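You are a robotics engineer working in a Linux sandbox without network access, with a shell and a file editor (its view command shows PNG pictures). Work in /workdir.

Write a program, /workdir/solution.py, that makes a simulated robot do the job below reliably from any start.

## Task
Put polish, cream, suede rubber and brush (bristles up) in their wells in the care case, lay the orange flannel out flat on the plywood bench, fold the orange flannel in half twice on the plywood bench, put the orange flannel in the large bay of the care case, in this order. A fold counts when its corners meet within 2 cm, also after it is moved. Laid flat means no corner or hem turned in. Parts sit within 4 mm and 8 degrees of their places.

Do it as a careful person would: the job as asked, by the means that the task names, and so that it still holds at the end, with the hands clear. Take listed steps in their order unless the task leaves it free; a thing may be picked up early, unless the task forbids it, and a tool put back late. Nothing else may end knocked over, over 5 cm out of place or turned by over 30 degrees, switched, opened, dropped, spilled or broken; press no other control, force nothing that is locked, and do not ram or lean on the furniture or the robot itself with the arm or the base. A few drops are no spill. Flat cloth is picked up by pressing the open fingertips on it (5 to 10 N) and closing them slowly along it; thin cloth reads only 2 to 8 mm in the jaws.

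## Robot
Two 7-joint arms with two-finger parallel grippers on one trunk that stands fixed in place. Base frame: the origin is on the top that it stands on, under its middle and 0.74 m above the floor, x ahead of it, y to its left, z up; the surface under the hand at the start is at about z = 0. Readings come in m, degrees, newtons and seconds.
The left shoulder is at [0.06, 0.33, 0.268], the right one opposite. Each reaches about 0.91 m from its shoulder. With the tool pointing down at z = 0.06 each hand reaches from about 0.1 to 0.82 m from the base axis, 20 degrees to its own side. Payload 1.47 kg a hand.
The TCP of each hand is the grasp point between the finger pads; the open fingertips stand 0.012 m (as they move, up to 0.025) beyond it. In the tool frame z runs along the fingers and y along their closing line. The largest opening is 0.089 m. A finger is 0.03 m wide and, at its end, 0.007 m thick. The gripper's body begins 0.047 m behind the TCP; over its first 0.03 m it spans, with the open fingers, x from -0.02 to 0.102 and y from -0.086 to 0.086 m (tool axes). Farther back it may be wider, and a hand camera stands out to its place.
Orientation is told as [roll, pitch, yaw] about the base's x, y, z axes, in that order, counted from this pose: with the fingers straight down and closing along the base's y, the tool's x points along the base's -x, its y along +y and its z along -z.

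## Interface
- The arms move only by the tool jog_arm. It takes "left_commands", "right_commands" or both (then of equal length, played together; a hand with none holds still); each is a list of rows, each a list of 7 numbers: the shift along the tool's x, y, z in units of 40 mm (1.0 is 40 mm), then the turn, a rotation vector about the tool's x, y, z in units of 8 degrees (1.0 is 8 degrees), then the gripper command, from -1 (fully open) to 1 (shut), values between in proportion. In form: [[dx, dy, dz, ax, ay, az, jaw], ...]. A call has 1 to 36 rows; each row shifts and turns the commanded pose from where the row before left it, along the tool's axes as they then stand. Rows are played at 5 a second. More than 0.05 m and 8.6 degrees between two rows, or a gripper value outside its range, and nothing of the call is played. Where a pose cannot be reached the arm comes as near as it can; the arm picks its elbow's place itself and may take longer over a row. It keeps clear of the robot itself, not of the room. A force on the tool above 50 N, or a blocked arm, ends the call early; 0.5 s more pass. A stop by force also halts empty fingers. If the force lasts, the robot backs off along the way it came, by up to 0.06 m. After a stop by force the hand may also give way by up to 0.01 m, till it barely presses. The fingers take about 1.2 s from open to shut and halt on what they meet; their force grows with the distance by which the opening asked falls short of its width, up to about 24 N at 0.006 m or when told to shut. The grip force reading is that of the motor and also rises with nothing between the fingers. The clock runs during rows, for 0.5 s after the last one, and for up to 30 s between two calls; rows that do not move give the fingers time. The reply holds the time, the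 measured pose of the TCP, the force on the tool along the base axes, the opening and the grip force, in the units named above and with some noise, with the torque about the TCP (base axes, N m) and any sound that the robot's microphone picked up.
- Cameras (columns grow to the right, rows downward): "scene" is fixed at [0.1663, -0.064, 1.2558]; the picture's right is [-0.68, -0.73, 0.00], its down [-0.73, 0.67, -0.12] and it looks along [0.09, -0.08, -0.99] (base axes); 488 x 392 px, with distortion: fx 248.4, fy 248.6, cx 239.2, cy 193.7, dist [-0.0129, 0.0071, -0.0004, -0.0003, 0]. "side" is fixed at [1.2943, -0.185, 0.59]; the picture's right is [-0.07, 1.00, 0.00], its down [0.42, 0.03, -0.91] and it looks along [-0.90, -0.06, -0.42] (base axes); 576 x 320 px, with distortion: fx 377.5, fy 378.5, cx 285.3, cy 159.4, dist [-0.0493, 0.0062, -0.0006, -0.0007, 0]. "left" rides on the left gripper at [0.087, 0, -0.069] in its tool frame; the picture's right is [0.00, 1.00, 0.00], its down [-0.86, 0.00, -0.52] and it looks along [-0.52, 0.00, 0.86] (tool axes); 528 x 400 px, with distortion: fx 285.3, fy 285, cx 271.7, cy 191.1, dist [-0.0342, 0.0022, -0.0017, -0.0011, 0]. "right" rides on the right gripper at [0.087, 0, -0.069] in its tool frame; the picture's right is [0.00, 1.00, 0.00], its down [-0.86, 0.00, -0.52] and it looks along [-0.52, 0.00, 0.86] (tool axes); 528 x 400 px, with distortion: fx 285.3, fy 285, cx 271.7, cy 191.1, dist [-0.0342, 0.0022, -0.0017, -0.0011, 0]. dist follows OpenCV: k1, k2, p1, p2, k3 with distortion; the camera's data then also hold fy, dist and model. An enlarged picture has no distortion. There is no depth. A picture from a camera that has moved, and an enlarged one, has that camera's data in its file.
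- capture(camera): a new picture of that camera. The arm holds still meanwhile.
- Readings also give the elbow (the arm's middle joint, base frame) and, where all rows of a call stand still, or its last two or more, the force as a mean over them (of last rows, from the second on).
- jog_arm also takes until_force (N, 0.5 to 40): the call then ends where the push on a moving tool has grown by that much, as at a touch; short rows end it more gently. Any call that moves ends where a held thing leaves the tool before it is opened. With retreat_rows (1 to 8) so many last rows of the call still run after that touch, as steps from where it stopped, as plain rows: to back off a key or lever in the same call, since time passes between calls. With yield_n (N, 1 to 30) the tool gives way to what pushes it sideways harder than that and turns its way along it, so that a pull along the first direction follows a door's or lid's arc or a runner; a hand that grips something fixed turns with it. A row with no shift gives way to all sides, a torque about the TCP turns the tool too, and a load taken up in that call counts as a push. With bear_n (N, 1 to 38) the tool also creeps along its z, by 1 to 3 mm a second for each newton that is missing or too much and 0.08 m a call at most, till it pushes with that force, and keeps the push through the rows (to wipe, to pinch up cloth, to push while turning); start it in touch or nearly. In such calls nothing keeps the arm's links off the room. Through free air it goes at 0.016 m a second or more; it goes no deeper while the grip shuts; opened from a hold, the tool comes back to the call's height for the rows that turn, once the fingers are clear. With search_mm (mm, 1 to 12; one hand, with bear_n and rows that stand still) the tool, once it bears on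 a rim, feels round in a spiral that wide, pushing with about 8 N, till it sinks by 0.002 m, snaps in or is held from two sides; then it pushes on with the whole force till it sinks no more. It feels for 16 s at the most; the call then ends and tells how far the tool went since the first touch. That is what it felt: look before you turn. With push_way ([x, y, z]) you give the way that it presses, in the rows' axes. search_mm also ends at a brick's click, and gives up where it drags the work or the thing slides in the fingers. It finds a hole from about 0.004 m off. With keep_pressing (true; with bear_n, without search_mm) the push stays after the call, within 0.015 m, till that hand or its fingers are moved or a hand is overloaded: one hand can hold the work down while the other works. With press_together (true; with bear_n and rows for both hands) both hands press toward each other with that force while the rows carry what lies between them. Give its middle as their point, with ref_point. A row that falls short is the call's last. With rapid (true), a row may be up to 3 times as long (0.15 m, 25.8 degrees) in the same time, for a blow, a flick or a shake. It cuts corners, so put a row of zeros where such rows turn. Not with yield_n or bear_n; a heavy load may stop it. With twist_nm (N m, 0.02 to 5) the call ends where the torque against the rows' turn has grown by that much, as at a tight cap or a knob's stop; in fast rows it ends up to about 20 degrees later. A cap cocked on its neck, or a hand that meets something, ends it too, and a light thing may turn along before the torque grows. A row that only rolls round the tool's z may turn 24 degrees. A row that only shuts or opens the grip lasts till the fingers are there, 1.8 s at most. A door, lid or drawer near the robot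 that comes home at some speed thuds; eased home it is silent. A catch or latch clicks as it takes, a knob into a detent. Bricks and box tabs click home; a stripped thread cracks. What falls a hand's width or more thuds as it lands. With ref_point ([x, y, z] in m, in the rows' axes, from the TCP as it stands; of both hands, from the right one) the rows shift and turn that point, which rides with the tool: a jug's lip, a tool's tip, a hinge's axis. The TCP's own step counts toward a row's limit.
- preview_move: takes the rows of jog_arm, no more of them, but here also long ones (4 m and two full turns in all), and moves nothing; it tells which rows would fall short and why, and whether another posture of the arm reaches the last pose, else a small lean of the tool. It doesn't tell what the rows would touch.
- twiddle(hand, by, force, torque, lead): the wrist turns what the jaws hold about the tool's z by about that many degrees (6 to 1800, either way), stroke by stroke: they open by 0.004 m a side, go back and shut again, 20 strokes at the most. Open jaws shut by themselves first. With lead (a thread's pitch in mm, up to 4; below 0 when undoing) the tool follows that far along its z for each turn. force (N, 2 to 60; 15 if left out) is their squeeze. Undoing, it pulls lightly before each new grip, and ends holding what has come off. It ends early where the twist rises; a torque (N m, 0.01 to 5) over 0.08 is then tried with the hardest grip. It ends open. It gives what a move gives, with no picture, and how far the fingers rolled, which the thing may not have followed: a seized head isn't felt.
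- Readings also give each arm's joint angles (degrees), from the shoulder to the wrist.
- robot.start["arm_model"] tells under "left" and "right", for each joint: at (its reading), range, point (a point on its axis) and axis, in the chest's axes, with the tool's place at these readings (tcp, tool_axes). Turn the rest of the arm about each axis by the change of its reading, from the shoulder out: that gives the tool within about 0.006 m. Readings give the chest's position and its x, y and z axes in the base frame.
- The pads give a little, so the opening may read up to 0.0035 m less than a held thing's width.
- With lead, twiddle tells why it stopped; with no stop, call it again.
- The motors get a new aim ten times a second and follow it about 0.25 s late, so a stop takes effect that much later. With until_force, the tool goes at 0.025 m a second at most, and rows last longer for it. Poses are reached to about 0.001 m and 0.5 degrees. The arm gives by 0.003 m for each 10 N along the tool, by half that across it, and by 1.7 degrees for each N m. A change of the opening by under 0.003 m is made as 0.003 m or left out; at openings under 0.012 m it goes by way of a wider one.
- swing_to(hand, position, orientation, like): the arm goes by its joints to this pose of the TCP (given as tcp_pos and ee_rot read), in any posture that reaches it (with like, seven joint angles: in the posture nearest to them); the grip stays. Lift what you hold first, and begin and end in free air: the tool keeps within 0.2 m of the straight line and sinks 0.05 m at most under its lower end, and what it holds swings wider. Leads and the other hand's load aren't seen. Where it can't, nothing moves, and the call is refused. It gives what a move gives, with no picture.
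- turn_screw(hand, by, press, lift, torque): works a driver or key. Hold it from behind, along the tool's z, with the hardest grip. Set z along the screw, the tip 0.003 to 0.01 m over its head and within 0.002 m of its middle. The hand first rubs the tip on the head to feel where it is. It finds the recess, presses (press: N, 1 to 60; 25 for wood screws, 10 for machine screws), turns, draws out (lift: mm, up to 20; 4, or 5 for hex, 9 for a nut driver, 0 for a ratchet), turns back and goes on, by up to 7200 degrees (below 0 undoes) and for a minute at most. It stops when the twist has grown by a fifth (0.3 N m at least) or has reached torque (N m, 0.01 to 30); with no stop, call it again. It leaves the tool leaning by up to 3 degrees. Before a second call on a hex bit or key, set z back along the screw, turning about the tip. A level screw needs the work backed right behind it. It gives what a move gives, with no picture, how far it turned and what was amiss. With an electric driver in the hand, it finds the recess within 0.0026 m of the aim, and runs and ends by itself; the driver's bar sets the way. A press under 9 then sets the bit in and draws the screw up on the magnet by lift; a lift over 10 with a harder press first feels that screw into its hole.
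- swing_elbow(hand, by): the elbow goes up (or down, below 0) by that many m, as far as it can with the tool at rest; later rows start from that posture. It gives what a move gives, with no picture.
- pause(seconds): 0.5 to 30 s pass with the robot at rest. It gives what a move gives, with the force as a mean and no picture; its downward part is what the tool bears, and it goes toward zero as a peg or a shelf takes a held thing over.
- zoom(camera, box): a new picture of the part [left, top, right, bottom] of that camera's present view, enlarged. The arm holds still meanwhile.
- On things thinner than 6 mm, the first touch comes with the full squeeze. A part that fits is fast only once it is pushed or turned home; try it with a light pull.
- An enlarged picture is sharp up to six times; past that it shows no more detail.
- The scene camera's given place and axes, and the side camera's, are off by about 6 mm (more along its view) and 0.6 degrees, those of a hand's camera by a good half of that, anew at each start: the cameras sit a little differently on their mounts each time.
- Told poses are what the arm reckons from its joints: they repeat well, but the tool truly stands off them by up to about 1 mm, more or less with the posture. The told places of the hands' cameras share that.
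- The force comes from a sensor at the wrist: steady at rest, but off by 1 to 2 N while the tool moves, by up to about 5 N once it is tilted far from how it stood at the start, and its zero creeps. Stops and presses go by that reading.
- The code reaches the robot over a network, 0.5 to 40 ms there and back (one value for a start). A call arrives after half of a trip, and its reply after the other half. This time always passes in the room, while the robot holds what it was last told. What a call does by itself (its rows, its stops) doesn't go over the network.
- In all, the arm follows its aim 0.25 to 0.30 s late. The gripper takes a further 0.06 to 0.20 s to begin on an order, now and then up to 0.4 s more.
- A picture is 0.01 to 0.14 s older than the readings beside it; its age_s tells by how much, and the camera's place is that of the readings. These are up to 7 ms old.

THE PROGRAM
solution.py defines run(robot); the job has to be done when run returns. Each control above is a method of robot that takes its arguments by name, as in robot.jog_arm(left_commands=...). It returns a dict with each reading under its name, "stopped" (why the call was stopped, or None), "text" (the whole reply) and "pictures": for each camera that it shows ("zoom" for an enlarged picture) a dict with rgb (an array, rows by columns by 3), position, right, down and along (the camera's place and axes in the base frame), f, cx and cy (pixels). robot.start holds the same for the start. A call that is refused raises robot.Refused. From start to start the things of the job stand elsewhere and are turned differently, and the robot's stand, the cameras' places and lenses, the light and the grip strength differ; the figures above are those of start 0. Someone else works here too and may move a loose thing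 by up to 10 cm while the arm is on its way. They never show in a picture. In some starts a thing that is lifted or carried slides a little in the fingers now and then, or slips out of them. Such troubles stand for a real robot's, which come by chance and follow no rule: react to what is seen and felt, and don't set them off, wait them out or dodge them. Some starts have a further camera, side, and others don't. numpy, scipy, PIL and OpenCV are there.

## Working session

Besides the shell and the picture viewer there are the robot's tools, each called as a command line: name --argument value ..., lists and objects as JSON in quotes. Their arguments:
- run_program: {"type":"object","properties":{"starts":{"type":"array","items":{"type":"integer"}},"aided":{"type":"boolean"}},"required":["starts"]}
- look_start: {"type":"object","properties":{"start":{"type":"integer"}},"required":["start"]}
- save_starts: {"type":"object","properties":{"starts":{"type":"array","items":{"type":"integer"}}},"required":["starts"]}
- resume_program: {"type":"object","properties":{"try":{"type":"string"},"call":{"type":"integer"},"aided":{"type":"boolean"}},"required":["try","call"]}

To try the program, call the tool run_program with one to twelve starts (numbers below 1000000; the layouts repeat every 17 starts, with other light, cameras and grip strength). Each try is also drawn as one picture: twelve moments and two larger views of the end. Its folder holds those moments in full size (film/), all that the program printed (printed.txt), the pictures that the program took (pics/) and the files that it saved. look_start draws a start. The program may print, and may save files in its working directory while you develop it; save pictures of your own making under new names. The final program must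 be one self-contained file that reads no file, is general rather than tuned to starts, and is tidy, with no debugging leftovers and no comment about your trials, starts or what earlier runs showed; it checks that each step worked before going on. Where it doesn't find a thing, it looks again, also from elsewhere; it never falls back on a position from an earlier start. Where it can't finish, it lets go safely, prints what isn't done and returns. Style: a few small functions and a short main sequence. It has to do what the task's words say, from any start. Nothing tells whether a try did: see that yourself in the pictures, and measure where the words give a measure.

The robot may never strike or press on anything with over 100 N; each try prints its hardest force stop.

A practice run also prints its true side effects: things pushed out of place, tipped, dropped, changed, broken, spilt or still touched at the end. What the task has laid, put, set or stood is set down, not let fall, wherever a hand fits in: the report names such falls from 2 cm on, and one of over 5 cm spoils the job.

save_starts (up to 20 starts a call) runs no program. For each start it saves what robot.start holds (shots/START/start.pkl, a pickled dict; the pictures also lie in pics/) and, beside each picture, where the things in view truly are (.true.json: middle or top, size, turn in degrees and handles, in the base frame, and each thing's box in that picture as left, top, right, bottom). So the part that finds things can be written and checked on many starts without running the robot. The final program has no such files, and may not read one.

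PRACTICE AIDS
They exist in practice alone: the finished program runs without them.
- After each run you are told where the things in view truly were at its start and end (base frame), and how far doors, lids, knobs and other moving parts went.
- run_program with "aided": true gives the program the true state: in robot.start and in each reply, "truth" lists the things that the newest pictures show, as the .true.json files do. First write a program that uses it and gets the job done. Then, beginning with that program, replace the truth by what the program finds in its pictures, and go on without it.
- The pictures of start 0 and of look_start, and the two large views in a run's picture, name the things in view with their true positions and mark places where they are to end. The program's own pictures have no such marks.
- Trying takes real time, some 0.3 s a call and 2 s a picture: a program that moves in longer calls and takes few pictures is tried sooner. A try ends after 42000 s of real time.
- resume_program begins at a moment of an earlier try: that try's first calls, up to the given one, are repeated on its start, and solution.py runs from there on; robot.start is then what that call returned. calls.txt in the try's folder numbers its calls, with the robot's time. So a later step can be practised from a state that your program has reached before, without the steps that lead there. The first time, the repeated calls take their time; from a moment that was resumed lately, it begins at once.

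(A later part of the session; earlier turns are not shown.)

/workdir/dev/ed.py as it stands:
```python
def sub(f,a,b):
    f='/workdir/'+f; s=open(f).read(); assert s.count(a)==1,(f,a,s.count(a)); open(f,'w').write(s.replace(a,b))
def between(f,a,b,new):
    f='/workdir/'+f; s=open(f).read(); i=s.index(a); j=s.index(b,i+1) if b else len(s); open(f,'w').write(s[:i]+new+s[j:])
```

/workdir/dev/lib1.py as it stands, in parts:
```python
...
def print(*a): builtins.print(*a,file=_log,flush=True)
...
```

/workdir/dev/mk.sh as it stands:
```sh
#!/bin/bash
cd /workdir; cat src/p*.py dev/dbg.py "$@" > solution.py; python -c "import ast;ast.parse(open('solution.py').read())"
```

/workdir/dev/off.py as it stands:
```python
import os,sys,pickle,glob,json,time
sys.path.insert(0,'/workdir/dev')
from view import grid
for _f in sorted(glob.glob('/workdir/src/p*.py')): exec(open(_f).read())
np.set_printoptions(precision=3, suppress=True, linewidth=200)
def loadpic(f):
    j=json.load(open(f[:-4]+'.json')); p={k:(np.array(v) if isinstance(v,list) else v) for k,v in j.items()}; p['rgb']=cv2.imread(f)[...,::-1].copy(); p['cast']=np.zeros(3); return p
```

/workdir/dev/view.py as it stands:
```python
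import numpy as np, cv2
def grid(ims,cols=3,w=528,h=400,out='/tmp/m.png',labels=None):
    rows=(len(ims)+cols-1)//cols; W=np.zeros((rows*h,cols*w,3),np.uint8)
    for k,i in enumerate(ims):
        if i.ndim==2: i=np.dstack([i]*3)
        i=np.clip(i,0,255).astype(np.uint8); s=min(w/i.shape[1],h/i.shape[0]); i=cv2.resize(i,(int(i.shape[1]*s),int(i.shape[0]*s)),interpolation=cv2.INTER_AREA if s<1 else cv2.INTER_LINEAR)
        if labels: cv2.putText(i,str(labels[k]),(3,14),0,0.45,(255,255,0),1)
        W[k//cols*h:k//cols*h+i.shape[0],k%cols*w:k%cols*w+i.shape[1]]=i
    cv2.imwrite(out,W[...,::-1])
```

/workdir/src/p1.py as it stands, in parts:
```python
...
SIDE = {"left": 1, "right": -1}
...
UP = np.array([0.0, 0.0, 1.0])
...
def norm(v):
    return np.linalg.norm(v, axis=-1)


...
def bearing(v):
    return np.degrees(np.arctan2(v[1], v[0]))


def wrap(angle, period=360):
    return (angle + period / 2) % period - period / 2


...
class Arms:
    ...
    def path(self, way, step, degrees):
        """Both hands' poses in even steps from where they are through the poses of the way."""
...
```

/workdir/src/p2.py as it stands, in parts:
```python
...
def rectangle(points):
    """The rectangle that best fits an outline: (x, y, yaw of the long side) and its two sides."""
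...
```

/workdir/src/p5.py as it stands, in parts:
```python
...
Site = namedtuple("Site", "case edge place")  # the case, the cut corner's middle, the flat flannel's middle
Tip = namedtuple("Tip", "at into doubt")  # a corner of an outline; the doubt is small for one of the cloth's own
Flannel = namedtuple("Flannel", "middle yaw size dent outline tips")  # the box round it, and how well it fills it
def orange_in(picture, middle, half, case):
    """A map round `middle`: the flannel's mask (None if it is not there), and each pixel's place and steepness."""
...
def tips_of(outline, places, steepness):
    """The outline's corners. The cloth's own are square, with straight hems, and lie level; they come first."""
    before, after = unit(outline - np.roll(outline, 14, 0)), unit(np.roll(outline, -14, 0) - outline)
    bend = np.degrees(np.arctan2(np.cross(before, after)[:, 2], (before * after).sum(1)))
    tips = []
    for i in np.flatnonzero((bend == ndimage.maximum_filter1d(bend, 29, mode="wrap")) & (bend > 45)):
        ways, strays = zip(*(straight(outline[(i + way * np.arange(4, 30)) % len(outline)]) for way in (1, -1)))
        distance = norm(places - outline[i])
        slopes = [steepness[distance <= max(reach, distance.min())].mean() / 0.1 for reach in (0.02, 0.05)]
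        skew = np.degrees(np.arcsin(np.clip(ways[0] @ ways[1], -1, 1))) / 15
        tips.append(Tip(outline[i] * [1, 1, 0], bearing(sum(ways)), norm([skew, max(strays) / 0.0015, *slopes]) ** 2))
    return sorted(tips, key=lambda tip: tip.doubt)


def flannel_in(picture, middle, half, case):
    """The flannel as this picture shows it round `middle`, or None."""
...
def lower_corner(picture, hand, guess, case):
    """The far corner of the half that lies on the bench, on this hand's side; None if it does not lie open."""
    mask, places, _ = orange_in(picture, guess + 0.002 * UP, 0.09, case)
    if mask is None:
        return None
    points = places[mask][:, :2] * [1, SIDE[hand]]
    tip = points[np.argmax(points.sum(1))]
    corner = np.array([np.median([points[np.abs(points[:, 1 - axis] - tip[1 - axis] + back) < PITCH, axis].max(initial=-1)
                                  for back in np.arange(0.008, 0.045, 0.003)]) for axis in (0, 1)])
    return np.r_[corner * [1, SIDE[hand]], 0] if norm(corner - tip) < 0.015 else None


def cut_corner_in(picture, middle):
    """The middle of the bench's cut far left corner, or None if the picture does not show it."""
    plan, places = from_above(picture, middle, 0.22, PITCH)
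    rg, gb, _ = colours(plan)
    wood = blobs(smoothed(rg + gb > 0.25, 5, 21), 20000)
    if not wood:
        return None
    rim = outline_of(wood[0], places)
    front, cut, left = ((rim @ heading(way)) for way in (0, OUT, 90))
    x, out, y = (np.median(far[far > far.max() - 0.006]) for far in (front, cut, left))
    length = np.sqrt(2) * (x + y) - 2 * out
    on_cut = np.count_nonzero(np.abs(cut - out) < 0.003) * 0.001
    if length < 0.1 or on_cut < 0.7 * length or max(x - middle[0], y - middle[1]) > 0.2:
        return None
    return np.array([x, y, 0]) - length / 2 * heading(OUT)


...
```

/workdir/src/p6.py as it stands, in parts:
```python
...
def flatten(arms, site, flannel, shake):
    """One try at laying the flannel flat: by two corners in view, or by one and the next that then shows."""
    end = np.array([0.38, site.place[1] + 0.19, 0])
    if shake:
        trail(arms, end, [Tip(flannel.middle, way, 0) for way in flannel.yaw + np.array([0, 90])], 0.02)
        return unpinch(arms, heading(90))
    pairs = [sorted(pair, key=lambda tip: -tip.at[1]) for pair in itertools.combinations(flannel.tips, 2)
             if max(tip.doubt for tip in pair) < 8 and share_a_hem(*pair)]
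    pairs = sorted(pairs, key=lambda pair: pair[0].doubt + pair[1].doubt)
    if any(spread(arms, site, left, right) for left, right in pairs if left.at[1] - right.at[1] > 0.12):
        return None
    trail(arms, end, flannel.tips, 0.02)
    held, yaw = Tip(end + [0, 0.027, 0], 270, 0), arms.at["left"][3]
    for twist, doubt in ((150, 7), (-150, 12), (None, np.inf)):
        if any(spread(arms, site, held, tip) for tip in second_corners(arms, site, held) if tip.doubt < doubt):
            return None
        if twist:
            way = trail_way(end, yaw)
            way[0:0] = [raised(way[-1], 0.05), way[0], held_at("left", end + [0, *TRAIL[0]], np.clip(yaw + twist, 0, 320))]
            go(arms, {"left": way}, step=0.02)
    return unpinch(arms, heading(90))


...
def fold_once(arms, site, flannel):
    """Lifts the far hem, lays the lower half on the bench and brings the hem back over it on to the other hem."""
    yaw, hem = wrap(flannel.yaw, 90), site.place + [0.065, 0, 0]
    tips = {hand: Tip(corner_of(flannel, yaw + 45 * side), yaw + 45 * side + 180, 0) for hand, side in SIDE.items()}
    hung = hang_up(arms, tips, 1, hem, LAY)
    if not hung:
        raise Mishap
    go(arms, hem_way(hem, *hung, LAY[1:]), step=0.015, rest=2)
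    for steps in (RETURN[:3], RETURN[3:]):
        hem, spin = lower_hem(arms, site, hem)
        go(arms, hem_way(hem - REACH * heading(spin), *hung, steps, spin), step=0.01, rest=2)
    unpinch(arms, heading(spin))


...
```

View /tmp/m.png

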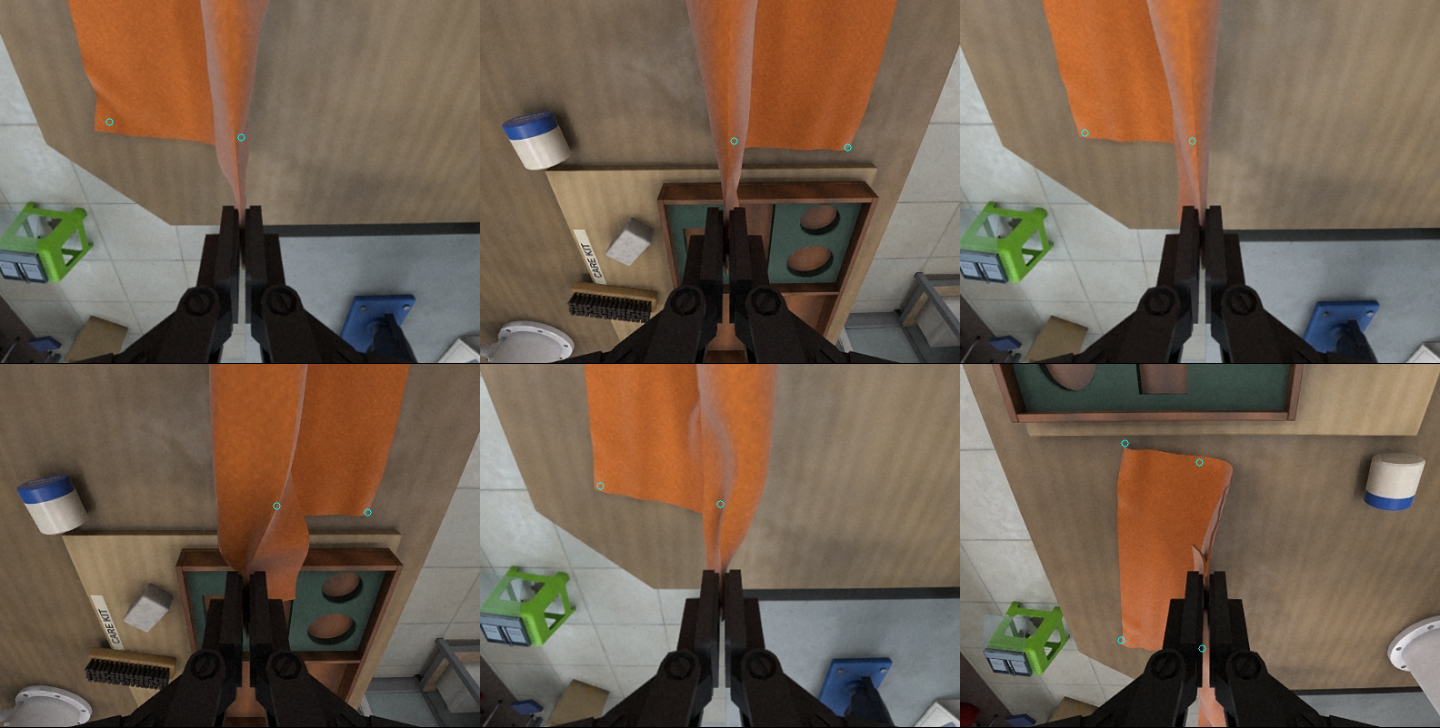

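```bash
cd /workdir; python - <<'EOF'
import sys; sys.path.insert(0,'dev')
from ed import *
sub('src/p5.py','''Tip = namedtuple("Tip", "at into doubt")  # a corner of an outline; the doubt is small for one of the cloth's own''',
'''Tip = namedtuple("Tip", "at into angle doubt", defaults=(90, 0))  # the doubt is small for the cloth's own corners''')
sub('src/p5.py','''        skew = np.degrees(np.arcsin(np.clip(ways[0] @ ways[1], -1, 1))) / 15
        tips.append(Tip(outline[i] * [1, 1, 0], bearing(sum(ways)), norm([skew, max(strays) / 0.0015, *slopes]) ** 2))
''','''        angle = abs(wrap(bearing(ways[0]) - bearing(ways[1])))
        doubt = norm([(angle - 90) / 15, max(strays) / 0.0015, *slopes]) ** 2
        tips.append(Tip(outline[i] * [1, 1, 0], bearing(sum(ways)), angle, doubt))
''')
between('src/p5.py','    mask, places, _ = orange_in(picture, guess + 0.002','def cut_corner_in','''    flannel = flannel_in(picture, guess + 0.002 * UP, 0.1, case)
    return min((tip.at for tip in (flannel.tips if flannel else []) if norm(tip.at - guess) < 0.07 and tip.angle < 118
                and abs(wrap(tip.into + 135 * SIDE[hand])) < 35), key=lambda at: norm(at - guess), default=None)


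''')
sub('src/p6.py','Tip(flannel.middle, way, 0)','Tip(flannel.middle, way)')
sub('src/p6.py','Tip(end + [0, 0.027, 0], 270, 0)','Tip(end + [0, 0.027, 0], 270)')
sub('src/p6.py','yaw + 45 * side + 180, 0)','yaw + 45 * side + 180)')
EOF
python - <<'EOF'
exec(open('/workdir/dev/off.py').read())
for f in sorted(glob.glob('runs/0[34]*/turn_*.pkl')):
    pics,t,at=pickle.load(open(f,'rb')); C=np.array(t['own_corners'])
    for h in SIDE:
        g=np.array([0.512,0.2+SIDE[h]*0.144,0]); c=C[np.argmin(norm(C-g))]; r=lower_corner(pics[h],h,g,np.array([0.442,-0.06,0])); print(f[-6:],h,c,None if r is None else (r-c)*1000)
EOF
dev/mk.sh dev/d2.py
```

```text
z0.pkl left [0.556 0.326 0.018] [  9.645  10.672 -18.   ]
z0.pkl right [0.547 0.045 0.001] [-4.388 -1.882 -1.   ]
z2.pkl left [0.546 0.316 0.006] [ 9.62   2.708 -6.   ]
z2.pkl right [0.509 0.031 0.002] [-8.    -6.883 -2.   ]
z3.pkl left [0.542 0.303 0.006] [ 9.75   2.577 -6.   ]
z3.pkl right [0.496 0.025 0.017] [  7.68   14.418 -17.   ]
z0.pkl left [0.535 0.328 0.018] [ 14.847   7.167 -18.   ]
z0.pkl right [0.525 0.047 0.001] [-1.609  0.795 -1.   ]
z2.pkl left [0.52  0.338 0.001] [ 5.081  0.746 -1.   ]
z2.pkl right [0.521 0.048 0.001] [-3.219 -0.066 -1.   ]
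z3.pkl left [0.53  0.324 0.002] [ 4.322  2.28  -2.   ]
z3.pkl right [0.477 0.042 0.001] [ 0.765  4.18  -1.   ]
```

run_program --starts '[0,1,3,4]' --aided true

```text
start 0: the program ran to its end; ended at 3278 s after 2797 calls; force stops 0; side effects: none; picture: runs/042_start0/film.png
truly, at the start (base frame, m): red polish tin middle [0.272, -0.315, 0.025], turned 90.0 degrees; blue cream jar middle [0.285, 0.074, 0.02], turned -176.0 degrees; shoe brush middle [0.247, -0.17, 0.028], turned 169.0 degrees; grey suede rubber middle [0.292, -0.058, 0.024], turned -130.0 degrees; orange flannel middle [0.347, 0.228, 0.019], its own corners [[0.432, 0.246, 0.001], [0.34, 0.307, 0.001], [0.243, 0.209, 0.011], [0.421, 0.149, 0.005]], 28% lying open; plywood bench top [0.202, -0.21, 0.0], turned 90.0 degrees; large bay of the care case top [0.442, -0.233, 0.017], turned 90.0 degrees; wooden care case middle [0.442, -0.16, 0.027], turned 90.0 degrees; care kit board middle [0.387, -0.16, 0.006], turned 90.0 degrees
truly, at the end (base frame, m): red polish tin middle [0.503, -0.092, 0.03], turned 89.0 degrees; blue cream jar middle [0.501, -0.025, 0.038], turned 141.0 degrees; shoe brush middle [0.433, -0.061, 0.033], turned 91.0 degrees; grey suede rubber middle [0.372, -0.06, 0.029], turned -90.0 degrees; orange flannel middle [0.453, 0.3, 0.002], its own corners [[0.599, 0.374, -0.001], [0.417, 0.139, 0.001], [0.425, 0.14, 0.002], [0.597, 0.38, 0.004]], 52% lying open; plywood bench top [0.202, -0.21, 0.0], turned 90.0 degrees; large bay of the care case top [0.442, -0.232, 0.017], turned 90.0 degrees; near waist margin middle [0.22, 0.726, 0.186], turned to 75.9 degrees (shut 0.0, open 80.0); far heel margin middle [0.158, 0.673, 0.186],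 turned to 74.5 degrees (shut 0.0, open 80.0); near ball margin middle [0.226, 0.779, 0.187], turned to 77.9 degrees (shut 0.0, open 80.0)
truly, parts that move: near waist margin turns from 0 (shut) to 80 (open) degrees: 75.9 at the start, 75.9 to 75.9 on the way, 75.9 at the end; far heel margin turns from 0 (shut) to 80 (open) degrees: 74.5 at the start, 74.5 to 74.5 on the way, 74.5 at the end; near ball margin turns from 0 (shut) to 80 (open) degrees: 77.9 at the start, 77.9 to 77.9 on the way, 77.9 at the end; far waist margin turns from 0 (shut) to 80 (open) degrees: 74.1 at the start, 74.1 to 74.1 on the way, 74.1 at the end; far ball margin turns from 0 (shut) to 80 (open) degrees: 76.6 at the start, 76.6 to 76.6 on the way, 76.6 at the end
Not finished: the flannel does not lie folded in the large bay

start 1: the program ran to its end; ended at 3635 s after 2897 calls; force stops 0; side effects: none; picture: runs/042_start1/film.png
truly, at the start (base frame, m): red polish tin middle [0.222, -0.365, 0.025], turned 90.0 degrees; blue cream jar middle [0.134, -0.107, 0.021], turned 119.0 degrees; shoe brush middle [0.153, -0.213, 0.026], turned 161.0 degrees; grey suede rubber middle [0.153, 0.005, 0.012], turned 36.0 degrees; orange flannel middle [0.257, 0.154, 0.018], its own corners [[0.348, 0.184, 0.013], [0.241, 0.222, 0.001], [0.165, 0.089, 0.001], [0.339, 0.09, 0.002]], 26% lying open; plywood bench top [0.152, -0.26, 0.0], turned 90.0 degrees; large bay of the care case top [0.392, -0.282, 0.017], turned 90.0 degrees; wooden care case middle [0.392, -0.21, 0.027], turned 90.0 degrees; care kit board middle [0.337, -0.21, 0.006], turned 90.0 degrees
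truly, at the end (base frame, m): red polish tin middle [0.452, -0.142, 0.03], turned 111.0 degrees; blue cream jar middle [0.453, -0.077, 0.038], turned 120.0 degrees; shoe brush middle [0.384, -0.11, 0.033], turned -90.0 degrees; grey suede rubber middle [0.323, -0.111, 0.029], turned 90.0 degrees; orange flannel middle [0.387, 0.251, 0.003], its own corners [[0.527, 0.333, 0.001], [0.358, 0.092, 0.001], [0.362, 0.089, 0.002], [0.523, 0.329, 0.007]], 51% lying open; plywood bench top [0.152, -0.26, 0.0], turned 90.0 degrees; large bay of the care case top [0.392, -0.283, 0.017], turned 90.0 degrees; near heel margin middle [0.166, 0.623, 0.186], turned to 77.1 degrees (shut 0.0, open 80.0); near waist margin middle [0.17, 0.676, 0.186], turned to 75.9 degrees (shut 0.0, open 80.0); far heel margin middle [0.108, 0.623, 0.186], turned to 74.5 degrees (shut 0.0, open 80.0); near ball margin middle [0.176, 0.729, 0.187], turned to 77.9 degrees (shut 0.0, open 80.0); far waist margin middle [0.104, 0.676, 0.186], turned to 74.1 degrees (shut 0.0, open 80.0); far ball margin middle [0.1, 0.729, 0.186], turned to 76.6 degrees (shut 0.0, open 80.0)
truly, parts that move: near heel margin turns from 0 (shut) to 80 (open) degrees: 77.1 at the start, 77.1 to 77.1 on the way, 77.1 at the end; near waist margin turns from 0 (shut) to 80 (open) degrees: 75.9 at the start, 75.9 to 75.9 on the way, 75.9 at the end; far heel margin turns from 0 (shut) to 80 (open) degrees: 74.5 at the start, 74.5 to 74.5 on the way, 74.5 at the end; near ball margin turns from 0 (shut) to 80 (open) degrees: 77.9 at the start, 77.9 to 77.9 on the way, 77.9 at the end; far waist margin turns from 0 (shut) to 80 (open) degrees: 74.1 at the start, 74.1 to 74.1 on the way, 74.1 at the end; far ball margin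 turns from 0 (shut) to 80 (open) degrees: 76.6 at the start, 76.6 to 76.6 on the way, 76.6 at the end
Not finished: the flannel does not lie folded in the large bay

start 3: the program ran to its end; ended at 3104 s after 2096 calls; force stops 0; side effects: none; picture: runs/042_start3/film.png
truly, at the start (base frame, m): red polish tin middle [0.222, -0.315, 0.025], turned 90.0 degrees; blue cream jar middle [0.247, 0.051, 0.021], turned 90.0 degrees; shoe brush middle [0.222, -0.195, 0.028], turned 90.0 degrees; grey suede rubber middle [0.209, -0.022, 0.024], turned -93.0 degrees; orange flannel middle [0.318, 0.18, 0.018], its own corners [[0.406, 0.188, 0.001], [0.308, 0.244, 0.002], [0.21, 0.181, 0.002], [0.386, 0.085, 0.002]], 28% lying open; plywood bench top [0.152, -0.21, 0.0], turned 90.0 degrees; large bay of the care case top [0.392, -0.232, 0.017], turned 90.0 degrees; wooden care case middle [0.392, -0.16, 0.027], turned 90.0 degrees; care kit board middle [0.337, -0.16, 0.006], turned 90.0 degrees
truly, at the end (base frame, m): red polish tin middle [0.489, -0.089, 0.03], turned 111.0 degrees; blue cream jar middle [0.488, -0.023, 0.038], turned 95.0 degrees; shoe brush middle [0.421, -0.059, 0.033], turned 92.0 degrees; grey suede rubber middle [0.358, -0.061, 0.029], turned -88.0 degrees; orange flannel middle [0.387, 0.303, 0.004], its own corners [[0.528, 0.377, 0.001], [0.356, 0.144, 0.002], [0.357, 0.143, 0.004], [0.526, 0.381, 0.002]], 49% lying open; plywood bench top [0.152, -0.21, 0.0], turned 90.0 degrees; large bay of the care case top [0.434, -0.23, 0.017], turned 92.0 degrees; near heel margin middle [0.166, 0.673, 0.186], turned to 77.1 degrees (shut 0.0, open 80.0); near waist margin middle [0.17, 0.726, 0.186], turned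 to 75.9 degrees (shut 0.0, open 80.0); far heel margin middle [0.108, 0.673, 0.186], turned to 74.5 degrees (shut 0.0, open 80.0); near ball margin middle [0.176, 0.779, 0.187], turned to 77.9 degrees (shut 0.0, open 80.0); far waist margin middle [0.104, 0.726, 0.186], turned to 74.1 degrees (shut 0.0, open 80.0); far ball margin middle [0.1, 0.779, 0.186], turned to 76.6 degrees (shut 0.0, open 80.0)
truly, parts that move: near heel margin turns from 0 (shut) to 80 (open) degrees: 77.1 at the start, 77.1 to 77.1 on the way, 77.1 at the end; near waist margin turns from 0 (shut) to 80 (open) degrees: 75.9 at the start, 75.9 to 75.9 on the way, 75.9 at the end; far heel margin turns from 0 (shut) to 80 (open) degrees: 74.5 at the start, 74.5 to 74.5 on the way, 74.5 at the end; near ball margin turns from 0 (shut) to 80 (open) degrees: 77.9 at the start, 77.9 to 77.9 on the way, 77.9 at the end; far waist margin turns from 0 (shut) to 80 (open) degrees: 74.1 at the start, 74.1 to 74.1 on the way, 74.1 at the end; far ball margin turns from 0 (shut) to 80 (open) degrees: 76.6 at the start, 76.6 to 76.6 on the way, 76.6 at the end
Not finished: the flannel does not lie folded in the large bay

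start 4: the program ran to its end; ended at 3675 s after 2899 calls; force stops 0; side effects: none; picture: runs/042_start4/film.png
truly, at the start (base frame, m): red polish tin middle [0.222, -0.315, 0.025], turned 90.0 degrees; blue cream jar middle [0.148, 0.053, 0.021], turned -117.0 degrees; shoe brush middle [0.222, -0.195, 0.028], turned 90.0 degrees; grey suede rubber middle [0.155, -0.044, 0.021], turned 163.0 degrees; orange flannel middle [0.32, 0.152, 0.016], its own corners [[0.392, 0.196, 0.001], [0.285, 0.228, 0.002], [0.223, 0.127, 0.023], [0.443, 0.113, 0.003]], 33% lying open; plywood bench top [0.152, -0.21, 0.0], turned 90.0 degrees; large bay of the care case top [0.392, -0.232, 0.017], turned 90.0 degrees; wooden care case middle [0.392, -0.16, 0.027], turned 90.0 degrees; care kit board middle [0.337, -0.16, 0.006], turned 90.0 degrees
truly, at the end (base frame, m): red polish tin middle [0.453, -0.091, 0.03], turned 115.0 degrees; blue cream jar middle [0.454, -0.027, 0.038], turned -115.0 degrees; shoe brush middle [0.385, -0.059, 0.033], turned 90.0 degrees; grey suede rubber middle [0.322, -0.06, 0.029], turned -90.0 degrees; orange flannel middle [0.39, 0.29, 0.003], its own corners [[0.531, 0.374, 0.002], [0.363, 0.135, 0.001], [0.365, 0.128, 0.003], [0.532, 0.372, 0.005]], 50% lying open; plywood bench top [0.152, -0.21, 0.0], turned 90.0 degrees; large bay of the care case top [0.393, -0.233, 0.017], turned 90.0 degrees; near heel margin middle [0.166, 0.673, 0.186], turned to 77.1 degrees (shut 0.0, open 80.0); near waist margin middle [0.17, 0.726, 0.186], turned to 75.9 degrees (shut 0.0, open 80.0); far heel margin middle [0.108, 0.673, 0.186], turned to 74.5 degrees (shut 0.0, open 80.0); near ball margin middle [0.176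, 0.779, 0.187], turned to 77.9 degrees (shut 0.0, open 80.0); far waist margin middle [0.104, 0.726, 0.186], turned to 74.1 degrees (shut 0.0, open 80.0); far ball margin middle [0.1, 0.779, 0.186], turned to 76.6 degrees (shut 0.0, open 80.0)
truly, parts that move: near heel margin turns from 0 (shut) to 80 (open) degrees: 77.1 at the start, 77.1 to 77.1 on the way, 77.1 at the end; near waist margin turns from 0 (shut) to 80 (open) degrees: 75.9 at the start, 75.9 to 75.9 on the way, 75.9 at the end; far heel margin turns from 0 (shut) to 80 (open) degrees: 74.5 at the start, 74.5 to 74.5 on the way, 74.5 at the end; near ball margin turns from 0 (shut) to 80 (open) degrees: 77.9 at the start, 77.9 to 77.9 on the way, 77.9 at the end; far waist margin turns from 0 (shut) to 80 (open) degrees: 74.1 at the start, 74.1 to 74.1 on the way, 74.1 at the end; far ball margin turns from 0 (shut) to 80 (open) degrees: 76.6 at the start, 76.6 to 76.6 on the way, 76.6 at the end
Not finished: the flannel does not lie folded in the large bay
```

```bash
cd /workdir; for s in 0 1; do echo == $s; sed -n '/^site/,$p' runs/042_start$s/log.txt | sed 's/np.float64//g; s/array//g' | head -48 | cut -c1-170; done; grep -h MISHAP runs/042_start*/log.txt | awk '{print $3}' | sort | uniq -c | sort -rn
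```

```text
== 0
site [ 0.442 -0.059  0.379] edge err out/along [-3.1 -2.9] cast {'left': ([ 0.0082, -0.008 ,  0.    ]), 'right': ([0.0381, 0.0174, 0.    ])} mount {'left': ([ 0.0025, -0.
#0 f t260 [207, 175] dent 64 [] open 0.28 g [98, 110] z [1, 1, 10, 5]
flatten False
   pinched {'l': 0.0024}
#1 k t296 [336, 196] dent 96 [] open 0.48 g [117, 164] z [13, 4, 1, 1]
   seconds []
#2 k t317 [324, 179] dent 74 [] open 0.43 g [110, 178] z [5, 3, 1, 1]
   seconds [0, 18]
   pinched {'r': 0.0024}
   span 0.231
#3 f t362 [298, 297] dent 8 [0] open 1.00 g [290, 293] z [5, 3, 1, 3]
fold_once 
  MISHAP t385 fold_once:1256>hang_up:1151>pinch:1491>pinch:1097 [0.008, 0.0024]
#4 f t408 [305, 281] dent 16 [] open 0.93 g [269, 278] z [5, 3, 1, 2]
flatten False
   pinched {'l': 0.0024, 'r': 0.0024}
   span 0.269
#5 f t466 [301, 293] dent 10 [0] open 0.98 g [290, 292] z [1, 1, 1, 2]
fold_once 
  MISHAP t487 fold_once:1256>hang_up:1151>pinch:1491>pinch:1097 [0.0071, 0.0024]
#6 f t510 [302, 288] dent 11 [0] open 0.97 g [277, 286] z [1, 1, 1, 2]
fold_once 
   pinched {'l': 0.0024, 'r': 0.0024}
   span 0.269
   low l [0.497, 0.345, 0.001] [-1.0, -1.0]
   low r [0.498, 0.049, 0.001] [-2.0, 3.0]
   low l [0.499, 0.346, 0.001] [-2.0, 0.0]
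   low r [0.496, 0.05, 0.001] [-2.0, 2.0]
#7 f t569 [307, 150] dent 7 [1] open 0.52 top-low [[-5, 3, 2], [5, 5, 2]]
fold_again 
#8 f t588 [307, 151] dent 9 [1] open 0.51 top-low [[-2, 5, 3], [7, 2, 1]]
#9 f t603 [308, 150] dent 8 [1] open 0.52 top-low [[-2, 5, 3], [7, 2, 1]]
#10 f t618 [308, 150] dent 8 [1] open 0.52 top-low [[-2, 5, 3], [7, 2, 1]]
#11 f t634 [308, 150] dent 8 [1] open 0.52 top-low [[-2, 5, 3], [8, 2, 1]]
#12 f t649 [307, 150] dent 8 [1] open 0.52 top-low [[-2, 5, 3], [8, 2, 1]]
  MISHAP t649 fold_again:1327>slide_to_edge:1292 [0.0887, 0.0405]
#13 f t650 [305, 150] dent 8 [1] open 0.52 top-low [[-2, 5, 3], [8, 2, 1]]
fold_again 
#14 f t665 [308, 150] dent 8 [1] open 0.52 top-low [[-2, 5, 3], [8, 2, 1]]
#15 f t681 [307, 150] dent 8 [1] open 0.52 top-low [[-2, 5, 3], [8, 2, 1]]
#16 f t696 [308, 150] dent 8 [1] open 0.52 top-low [[-2, 5, 3], [8, 2, 1]]
#17 f t713 [307, 150] dent 9 [1] open 0.52 top-low [[-2, 5, 3], [7, 2, 1]]
#18 f t728 [307, 150] dent 9 [1] open 0.52 top-low [[-2, 5, 3], [7, 2, 1]]
  MISHAP t728 fold_again:1327>slide_to_edge:1292 [0.0887, 0.0405]
#19 f t729 [305, 150] dent 8 [1] open 0.52 top-low [[-2, 5, 3], [7, 2, 1]]
fold_again 
#20 f t745 [306, 151] dent 8 [1] open 0.51 top-low [[-2, 5, 3], [7, 2, 1]]
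#21 f t761 [307, 150] dent 8 [1] open 0.51 top-low [[-2, 6, 3], [7, 2, 1]]
== 1
site [ 0.391 -0.11   0.236] edge err out/along [-1.4  5.8] cast {'left': ([0.0241, 0.0323, 0.    ]), 'right': ([0.0052, 0.0144, 0.    ])} mount {'left': ([ 0.0015, -0.000
#0 f t291 [226, 158] dent 62 [] open 0.26 g [95, 114] z [13, 1, 1, 2]
flatten False
   pinched {'l': 0.0023}
#1 k t321 [299, 188] dent 57 [] open 0.43 g [98, 104] z [1, 2, 1, 1]
   seconds [0, 11, 15, 15]
   pinched {'r': 0.0023}
   span 0.239
#2 f t367 [299, 297] dent 42 [] open 0.96 g [254, 292] z [4, 3, 1, 1]
flatten False
   pinched {'l': 0.0023, 'r': 0.0023}
   span 0.281
#3 f t422 [303, 297] dent 9 [0] open 1.00 g [287, 292] z [1, 1, 1, 3]
fold_once 
   pinched {'l': 0.0023, 'r': 0.0023}
   span 0.257
   low l [0.441, 0.304, 0.001] [-1.0, 0.0]
   low r [0.446, 0.009, 0.001] [-1.0, 2.0]
   low l [0.444, 0.305, 0.001] [-1.0, -0.0]
   low r [0.443, 0.011, 0.001] [-2.0, 0.0]
#4 f t482 [306, 149] dent 9 [1] open 0.50 top-low [[-2, -6, 6], [4, -1, 1]]
fold_again 
#5 f t502 [305, 149] dent 8 [1] open 0.50 top-low [[-5, -4, 6], [3, -3, 1]]
#6 f t518 [305, 150] dent 7 [1] open 0.50 top-low [[-5, -5, 6], [3, -3, 1]]
#7 f t535 [305, 149] dent 8 [1] open 0.50 top-low [[-4, -4, 6], [3, -3, 1]]
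#8 f t551 [304, 149] dent 7 [1] open 0.50 top-low [[-4, -4, 6], [3, -3, 1]]
#9 f t568 [305, 149] dent 8 [1] open 0.50 top-low [[-4, -5, 6], [4, -2, 1]]
  MISHAP t568 fold_again:1327>slide_to_edge:1292 [0.0887, 0.0403]
#10 f t570 [304, 149] dent 9 [1] open 0.50 top-low [[-4, -5, 6], [4, -2, 1]]
fold_again 
#11 f t586 [303, 149] dent 7 [1] open 0.51 top-low [[-5, -4, 6], [4, -3, 1]]
#12 f t603 [304, 149] dent 7 [1] open 0.50 top-low [[-4, -4, 6], [4, -3, 1]]
#13 f t620 [304, 149] dent 7 [1] open 0.50 top-low [[-4, -4, 6], [4, -3, 1]]
#14 f t636 [304, 149] dent 7 [1] open 0.50 top-low [[-5, -5, 6], [4, -2, 1]]
#15 f t655 [304, 149] dent 7 [1] open 0.50 top-low [[-4, -5, 6], [4, -3, 1]]
  MISHAP t655 fold_again:1327>slide_to_edge:1292 [0.0887, 0.0403]
#16 f t656 [303, 149] dent 8 [1] open 0.50 top-low [[-4, -5, 6], [4, -3, 1]]
fold_again 
#17 f t673 [304, 149] dent 7 [1] open 0.50 top-low [[-5, -4, 6], [4, -3, 1]]
#18 f t691 [304, 149] dent 7 [1] open 0.50 top-low [[-4, -5, 6], [4, -3, 1]]
#19 f t708 [303, 149] dent 6 [1] open 0.50 top-low [[-4, -4, 6], [4, -3, 1]]
#20 f t725 [303, 149] dent 7 [1] open 0.50 top-low [[-4, -4, 6], [4, -3, 1]]
#21 f t741 [304, 149] dent 6 [1] open 0.50 top-low [[-4, -4, 6], [3, -2, 1]]
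  MISHAP t741 fold_again:1327>slide_to_edge:1292 [0.0887, 0.0403]
#22 f t742 [303, 148] dent 8 [1] open 0.50 top-low [[-4, -4, 6], [3, -2, 1]]
fold_again 
#23 f t759 [303, 148] dent 6 [1] open 0.51 top-low [[-5, -4, 6], [4, -3, 1]]
#24 f t775 [303, 148] dent 6 [1] open 0.51 top-low [[-4, -5, 6], [4, -3, 1]]
    125 fold_again:1327>slide_to_edge:1292
      9 flatten:1219><genexpr>:1219>spread:1176>hang_up:1151>pinch:1491>pinch:1097
      2 fold_once:1256>hang_up:1151>pinch:1491>pinch:1097
      2 flatten:1224><genexpr>:1224>spread:1176>hang_up:1151>pinch:1491>pinch:1097
      1 fold_once:1261>lower_hem:1248
      1 flatten:1221>trail:1195>pinch:1491>pinch:1097
```

```bash
cd /workdir; python - <<'EOF'
exec(open('/workdir/dev/off.py').read())
ims=[]
for s,ns,case in ((0,range(7,13),[0.442,-0.06,0]),(1,range(4,9),[0.392,-0.11,0])):
  for n in ns:
    pic,t,mid=pickle.load(open('runs/042_start%d/top_%02df.pkl'%(s,n),'rb')); F=flannel_in(pic,mid,0.3,np.array(case)); C=np.array(t['own_corners'])
    print(s,n,F.middle,round(F.yaw,1),rectangle(F.outline),mid,C[0])
EOF
grep -n -A12 ' 57[0-9]\.' runs/042_start0/calls.txt | head -40 | cut -c1-150; for s in 3 4; do echo == $s; sed -n '/^site/,/^fold_again/p' runs/042_start$s/log.txt | sed 's/np.float64//g; s/array//g; s/<genexpr>:[0-9]*>//' | cut -c1-130; done
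```

```text
0 7 [0.428 0.201 0.   ] 88.6 (array([ 0.427,  0.201, 88.59 ]), array([0.301, 0.147])) [0.437 0.193 0.002] [0.508 0.346 0.001]
0 8 [0.429 0.282 0.   ] 60.2 (array([ 0.429,  0.284, 60.618]), array([0.3  , 0.146])) [0.453 0.314 0.002] [0.568 0.372 0.001]
0 9 [0.432 0.286 0.   ] 59.3 (array([ 0.432,  0.287, 59.469]), array([0.3  , 0.147])) [0.453 0.314 0.002] [0.572 0.374 0.001]
0 10 [0.433 0.287 0.   ] 58.9 (array([ 0.433,  0.288, 59.092]), array([0.3  , 0.147])) [0.453 0.314 0.002] [0.574 0.375 0.001]
0 11 [0.435 0.289 0.   ] 58.5 (array([ 0.435,  0.29 , 58.73 ]), array([0.3  , 0.147])) [0.453 0.314 0.002] [0.577 0.376 0.001]
0 12 [0.435 0.29  0.   ] 58.5 (array([ 0.435,  0.29 , 58.733]), array([0.3  , 0.147])) [0.453 0.314 0.002] [0.577 0.376 0.001]
1 4 [0.373 0.161 0.   ] 89.5 (array([ 0.373,  0.159, 88.664]), array([0.299, 0.145])) [0.382 0.151 0.002] [0.451 0.304 0.001]
1 5 [0.378 0.247 0.   ] 58.5 (array([ 0.378,  0.247, 57.819]), array([0.299, 0.145])) [0.399 0.273 0.002] [0.519 0.33  0.001]
1 6 [0.378 0.247 0.   ] 58.6 (array([ 0.378,  0.247, 57.758]), array([0.299, 0.145])) [0.398 0.271 0.002] [0.519 0.331 0.001]
1 7 [0.379 0.248 0.   ] 57.9 (array([ 0.379,  0.249, 57.129]), array([0.299, 0.145])) [0.398 0.271 0.002] [0.521 0.331 0.001]
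1 8 [0.379 0.248 0.   ] 57.9 (array([ 0.379,  0.249, 57.131]), array([0.299, 0.145])) [0.398 0.271 0.002] [0.521 0.331 0.001]
385:385 571.8 s swing_to
386:386 571.8 s preview_move
387:387 573.1 s jog_arm
388:388 573.1 s preview_move
389:389 576.0 s jog_arm
390:390 577.8 s jog_arm
391-391 581.7 s jog_arm
392-392 582.9 s jog_arm
393-393 583.8 s jog_arm
394-394 586.5 s swing_to
395-395 586.5 s preview_move
396-396 587.7 s jog_arm
397-397 587.7 s zoom
398-398 590.3 s swing_to
399-399 590.3 s preview_move
400-400 591.0 s jog_arm
401-401 591.0 s preview_move
402-402 594.0 s jog_arm
== 3
site [ 0.428 -0.059  2.21 ] edge err out/along [-32.5  30.4] cast {'left': ([-0.0438, -0.0347,  0.    ]), 'right': ([-0.0332, -0.0
#0 f t292 [209, 173] dent 62 [] open 0.28 g [105, 113] z [1, 2, 2, 2]
flatten False
   pinched {'l': 0.0024}
#1 k t321 [281, 274] dent 116 [] open 0.59 g [152, 173] z [3, 2, 19, 1]
   seconds [3, 5, 19]
   pinched {'r': 0.0024}
   span 0.245
#2 f t367 [299, 299] dent 14 [0] open 0.99 g [286, 288] z [1, 2, 1, 5]
fold_once 
   pinched {'l': 0.0024, 'r': 0.0024}
   span 0.269
   low l [0.432, 0.337, 0.001] [0.0, -1.0]
   low r [0.448, 0.052, 0.001] [-0.0, 2.0]
   low l [0.427, 0.337, 0.001] None
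   low r [0.452, 0.05, 0.001] [-1.0, 1.0]
  MISHAP t413 fold_once:1261>lower_hem:1248 [0.0024, 0.0024]
#3 f t437 [306, 162] dent 18 [] open 0.53 top-low [[-56, -15, 2], [-65, -8, 4]]
flatten False
  MISHAP t454 flatten:1219>spread:1176>hang_up:1151>pinch:1491>pinch:1097 [0.0024, 0.0048]
#4 f t473 [302, 153] dent 13 [1] open 0.51 top-low [[-61, -6, 2], [-58, -2, 6]]
flatten False
  MISHAP t496 flatten:1219>spread:1176>hang_up:1151>pinch:1491>pinch:1097 [0.0, 0.0019]
#5 f t519 [302, 156] dent 13 [1] open 0.50 top-low [[-63, -10, 3], [-59, -4, 5]]
flatten False
  MISHAP t541 flatten:1219>spread:1176>hang_up:1151>pinch:1491>pinch:1097 [0.0, 0.0067]
#6 f t562 [302, 155] dent 15 [1] open 0.50 top-low [[-63, -11, 3], [-54, -4, 3]]
flatten False
  MISHAP t584 flatten:1219>spread:1176>hang_up:1151>pinch:1491>pinch:1097 [0.0, 0.0072]
#7 f t605 [302, 154] dent 13 [1] open 0.50 top-low [[-64, -10, 3], [-55, -4, 3]]
flatten True
   pinched {'l': 0.0019}
#8 f t644 [251, 153] dent 52 [] open 0.30 g [12, 64] z [1, 3, 9, 3]
flatten False
  MISHAP t669 flatten:1219>spread:1176>hang_up:1151>pinch:1491>pinch:1097 [0.0013, 0.0029]
#9 f t691 [252, 159] dent 47 [] open 0.33 g [14, 67] z [1, 3, 1, 1]
flatten False
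   pinched {'l': 0.0024}
#10 k t733 [244, 122] dent 45 [] open 0.23 g [50, 70] z [3, 1, 1, 1]
   seconds [9, 22]
#11 k t754 [291, 141] dent 57 [] open 0.30 g [52, 100] z [1, 2, 1, 2]
   seconds [1, 3]
  MISHAP t766 flatten:1224>spread:1176>hang_up:1151>pinch:1491>pinch:1097 [0.0019, 0.0104]
#12 f t788 [277, 148] dent 61 [] open 0.32 g [40, 98] z [1, 1, 1, 2]
flatten False
  MISHAP t813 flatten:1219>spread:1176>hang_up:1151>pinch:1491>pinch:1097 [0.0083, 0.0109]
#13 f t838 [285, 146] dent 55 [] open 0.33 g [51, 94] z [1, 1, 1, 2]
flatten False
  MISHAP t855 flatten:1219>spread:1176>hang_up:1151>pinch:1491>pinch:1097 [0.0024, 0.0104]
#14 f t875 [284, 150] dent 61 [] open 0.34 g [54, 98] z [1, 1, 1, 2]
flatten True
   no plan {'left': 6}
   pinched {'l': 0.0029}
#15 f t917 [218, 139] dent 39 [] open 0.26 g [26, 74] z [1, 1, 9, 20]
flatten False
   no plan {'left': 6}
   pinched {'l': 0.0035}
#16 k t950 [266, 170] dent 77 [] open 0.34 g [71, 79] z [1, 2, 1, 4]
   seconds [11, 20]
#17 k t971 [273, 175] dent 50 [] open 0.40 g [54, 71] z [1, 2, 1, 1]
   seconds [19, 28]
#18 k t993 [273, 188] dent 56 [] open 0.42 g [43, 83] z [1, 2, 1, 2]
   seconds [9, 10]
  MISHAP t1009 flatten:1224>spread:1176>hang_up:1151>pinch:1491>pinch:1097 [0.0032, 0.008]
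#19 f t1031 [282, 191] dent 80 [] open 0.45 g [45, 75] z [1, 2, 1, 2]
flatten False
   pinched {'l': 0.0029}
#20 k t1066 [303, 252] dent 84 [] open 0.63 g [102, 105] z [1, 1, 1, 1]
   seconds []
#21 k t1086 [327, 210] dent 86 [] open 0.54 g [66, 84] z [1, 1, 1, 1]
   seconds []
#22 k t1108 [328, 209] dent 85 [] open 0.52 g [64, 91] z [1, 1, 1, 1]
   seconds []
#23 f t1123 [319, 203] dent 82 [] open 0.53 g [63, 93] z [1, 1, 1, 5]
flatten False
   pinched {'l': 0.0024}
#24 k t1157 [358, 211] dent 92 [] open 0.60 g [109, 176] z [1, 1, 3, 1]
   seconds [16]
#25 k t1178 [332, 251] dent 103 [] open 0.64 g [116, 125] z [1, 1, 6, 1]
   seconds []
#26 k t1200 [340, 247] dent 108 [] open 0.64 g [113, 123] z [1, 1, 5, 1]
   seconds []
#27 f t1213 [329, 237] dent 93 [] open 0.65 g [115, 135] z [1, 2, 5, 1]
flatten False
   pinched {'l': 0.0029}
#28 k t1248 [297, 280] dent 135 [] open 0.59 g [138, 153] z [1, 1, 1, 1]
   seconds [20]
#29 k t1269 [344, 236] dent 95 [] open 0.64 g [110, 169] z [1, 1, 1, 1]
   seconds [29]
#30 k t1290 [349, 217] dent 98 [] open 0.61 g [87, 141] z [1, 2, 1, 1]
   seconds []
#31 f t1304 [331, 220] dent 96 [] open 0.63 g [85, 164] z [1, 2, 1, 1]
flatten True
   pinched {'l': 0.0019}
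#32 f t1357 [183, 154] dent 44 [] open 0.24 g [17, 23] z [1, 3, 1, 1]
flatten False
  MISHAP t1368 flatten:1221>trail:1195>pinch:1491>pinch:1097 [0.0013, 0.0883]
#33 f t1381 [182, 160] dent 45 [] open 0.24 g [11, 26] z [1, 1, 1, 1]
flatten False
   pinched {'l': 0.0019}
#34 k t1418 [290, 190] dent 57 [] open 0.47 g [68, 99] z [1, 1, 1, 1]
   seconds []
#35 k t1439 [294, 186] dent 68 [] open 0.47 g [45, 93] z [1, 2, 1, 1]
   seconds [7]
   pinched {'r': 0.0024}
   span 0.269
#36 f t1493 [321, 183] dent 61 [] open 0.50 g [43, 128] z [1, 3, 2, 1]
flatten False
  MISHAP t1528 flatten:1219>spread:1176>hang_up:1151>pinch:1491>pinch:1097 [0.0024, 0.008]
#37 f t1549 [314, 191] dent 67 [] open 0.51 g [42, 132] z [1, 3, 1, 1]
flatten False
  MISHAP t1574 flatten:1219>spread:1176>hang_up:1151>pinch:1491>pinch:1097 [0.0024, 0.0064]
#38 f t1596 [314, 188] dent 54 [] open 0.51 g [41, 132] z [1, 4, 1, 2]
flatten True
   pinched {'l': 0.0019}
#39 f t1642 [212, 157] dent 44 [] open 0.28 g [15, 97] z [3, 1, 1, 1]
flatten False
   pinched {'l': 0.0019}
#40 k t1673 [343, 148] dent 70 [] open 0.43 g [88, 91] z [17, 1, 5, 1]
   seconds [3]
   pinched {'r': 0.0024}
   span 0.263
#41 f t1726 [299, 293] dent 13 [0] open 0.96 g [283, 286] z [1, 1, 8, 1]
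fold_once 
   pinched {'l': 0.0024, 'r': 0.0024}
   span 0.269
   low l [0.437, 0.335, 0.001] [1.0, -1.0]
   low r [0.421, 0.053, 0.005] [2.0, 2.0]
   low l [0.437, 0.335, 0.001] [1.0, -3.0]
   low r [0.421, 0.053, 0.005] [2.0, 3.0]
#42 f t1791 [303, 148] dent 11 [1] open 0.48 top-low [[-5, 3, 1], [0, -2, 3]]
fold_again 
== 4
site [ 0.393 -0.06   0.076] edge err out/along [-4.3 -3.4] cast {'left': ([ 0.0323, -0.0014,  0.    ]), 'right': ([ 0.0378, -0.019
#0 f t374 [194, 187] dent 56 [] open 0.33 g [97, 112] z [1, 2, 23, 3]
flatten False
   pinched {'l': 0.0029}
#1 k t408 [288, 164] dent 66 [] open 0.39 g [116, 121] z [1, 2, 1, 1]
   seconds [1, 2, 7, 20]
   pinched {'r': 0.0023}
   span 0.238
#2 f t460 [291, 287] dent 97 [] open 0.72 g [149, 249] z [1, 2, 1, 3]
flatten False
   pinched {'l': 0.0023, 'r': 0.0023}
   span 0.264
#3 f t523 [300, 293] dent 11 [0] open 0.97 g [285, 286] z [1, 4, 12, 3]
fold_once 
   pinched {'l': 0.0023, 'r': 0.0029}
   span 0.263
   low l [0.449, 0.342, 0.002] [-1.0, -0.0]
   low r [0.446, 0.051, 0.001] [-2.0, -0.0]
   low l [0.45, 0.342, 0.002] [-1.0, -1.0]
   low r [0.445, 0.051, 0.001] [-2.0, 0.0]
#4 f t589 [307, 147] dent 8 [1] open 0.49 top-low [[2, -1, 3], [6, -6, 2]]
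fold_again 
```

```bash
cd /workdir; python - <<'EOF'
exec(open('/workdir/dev/off.py').read())
ns=[1,2,3,4,7,8,9,11,12,14,15,18,19,20,21,22,24,25,26,28,29,30,36,40]
grid([cv2.imread('runs/042_start3/f%02d.jpg'%n)[...,::-1] for n in ns],6,300,300)
EOF
```

```text
(no output)
```

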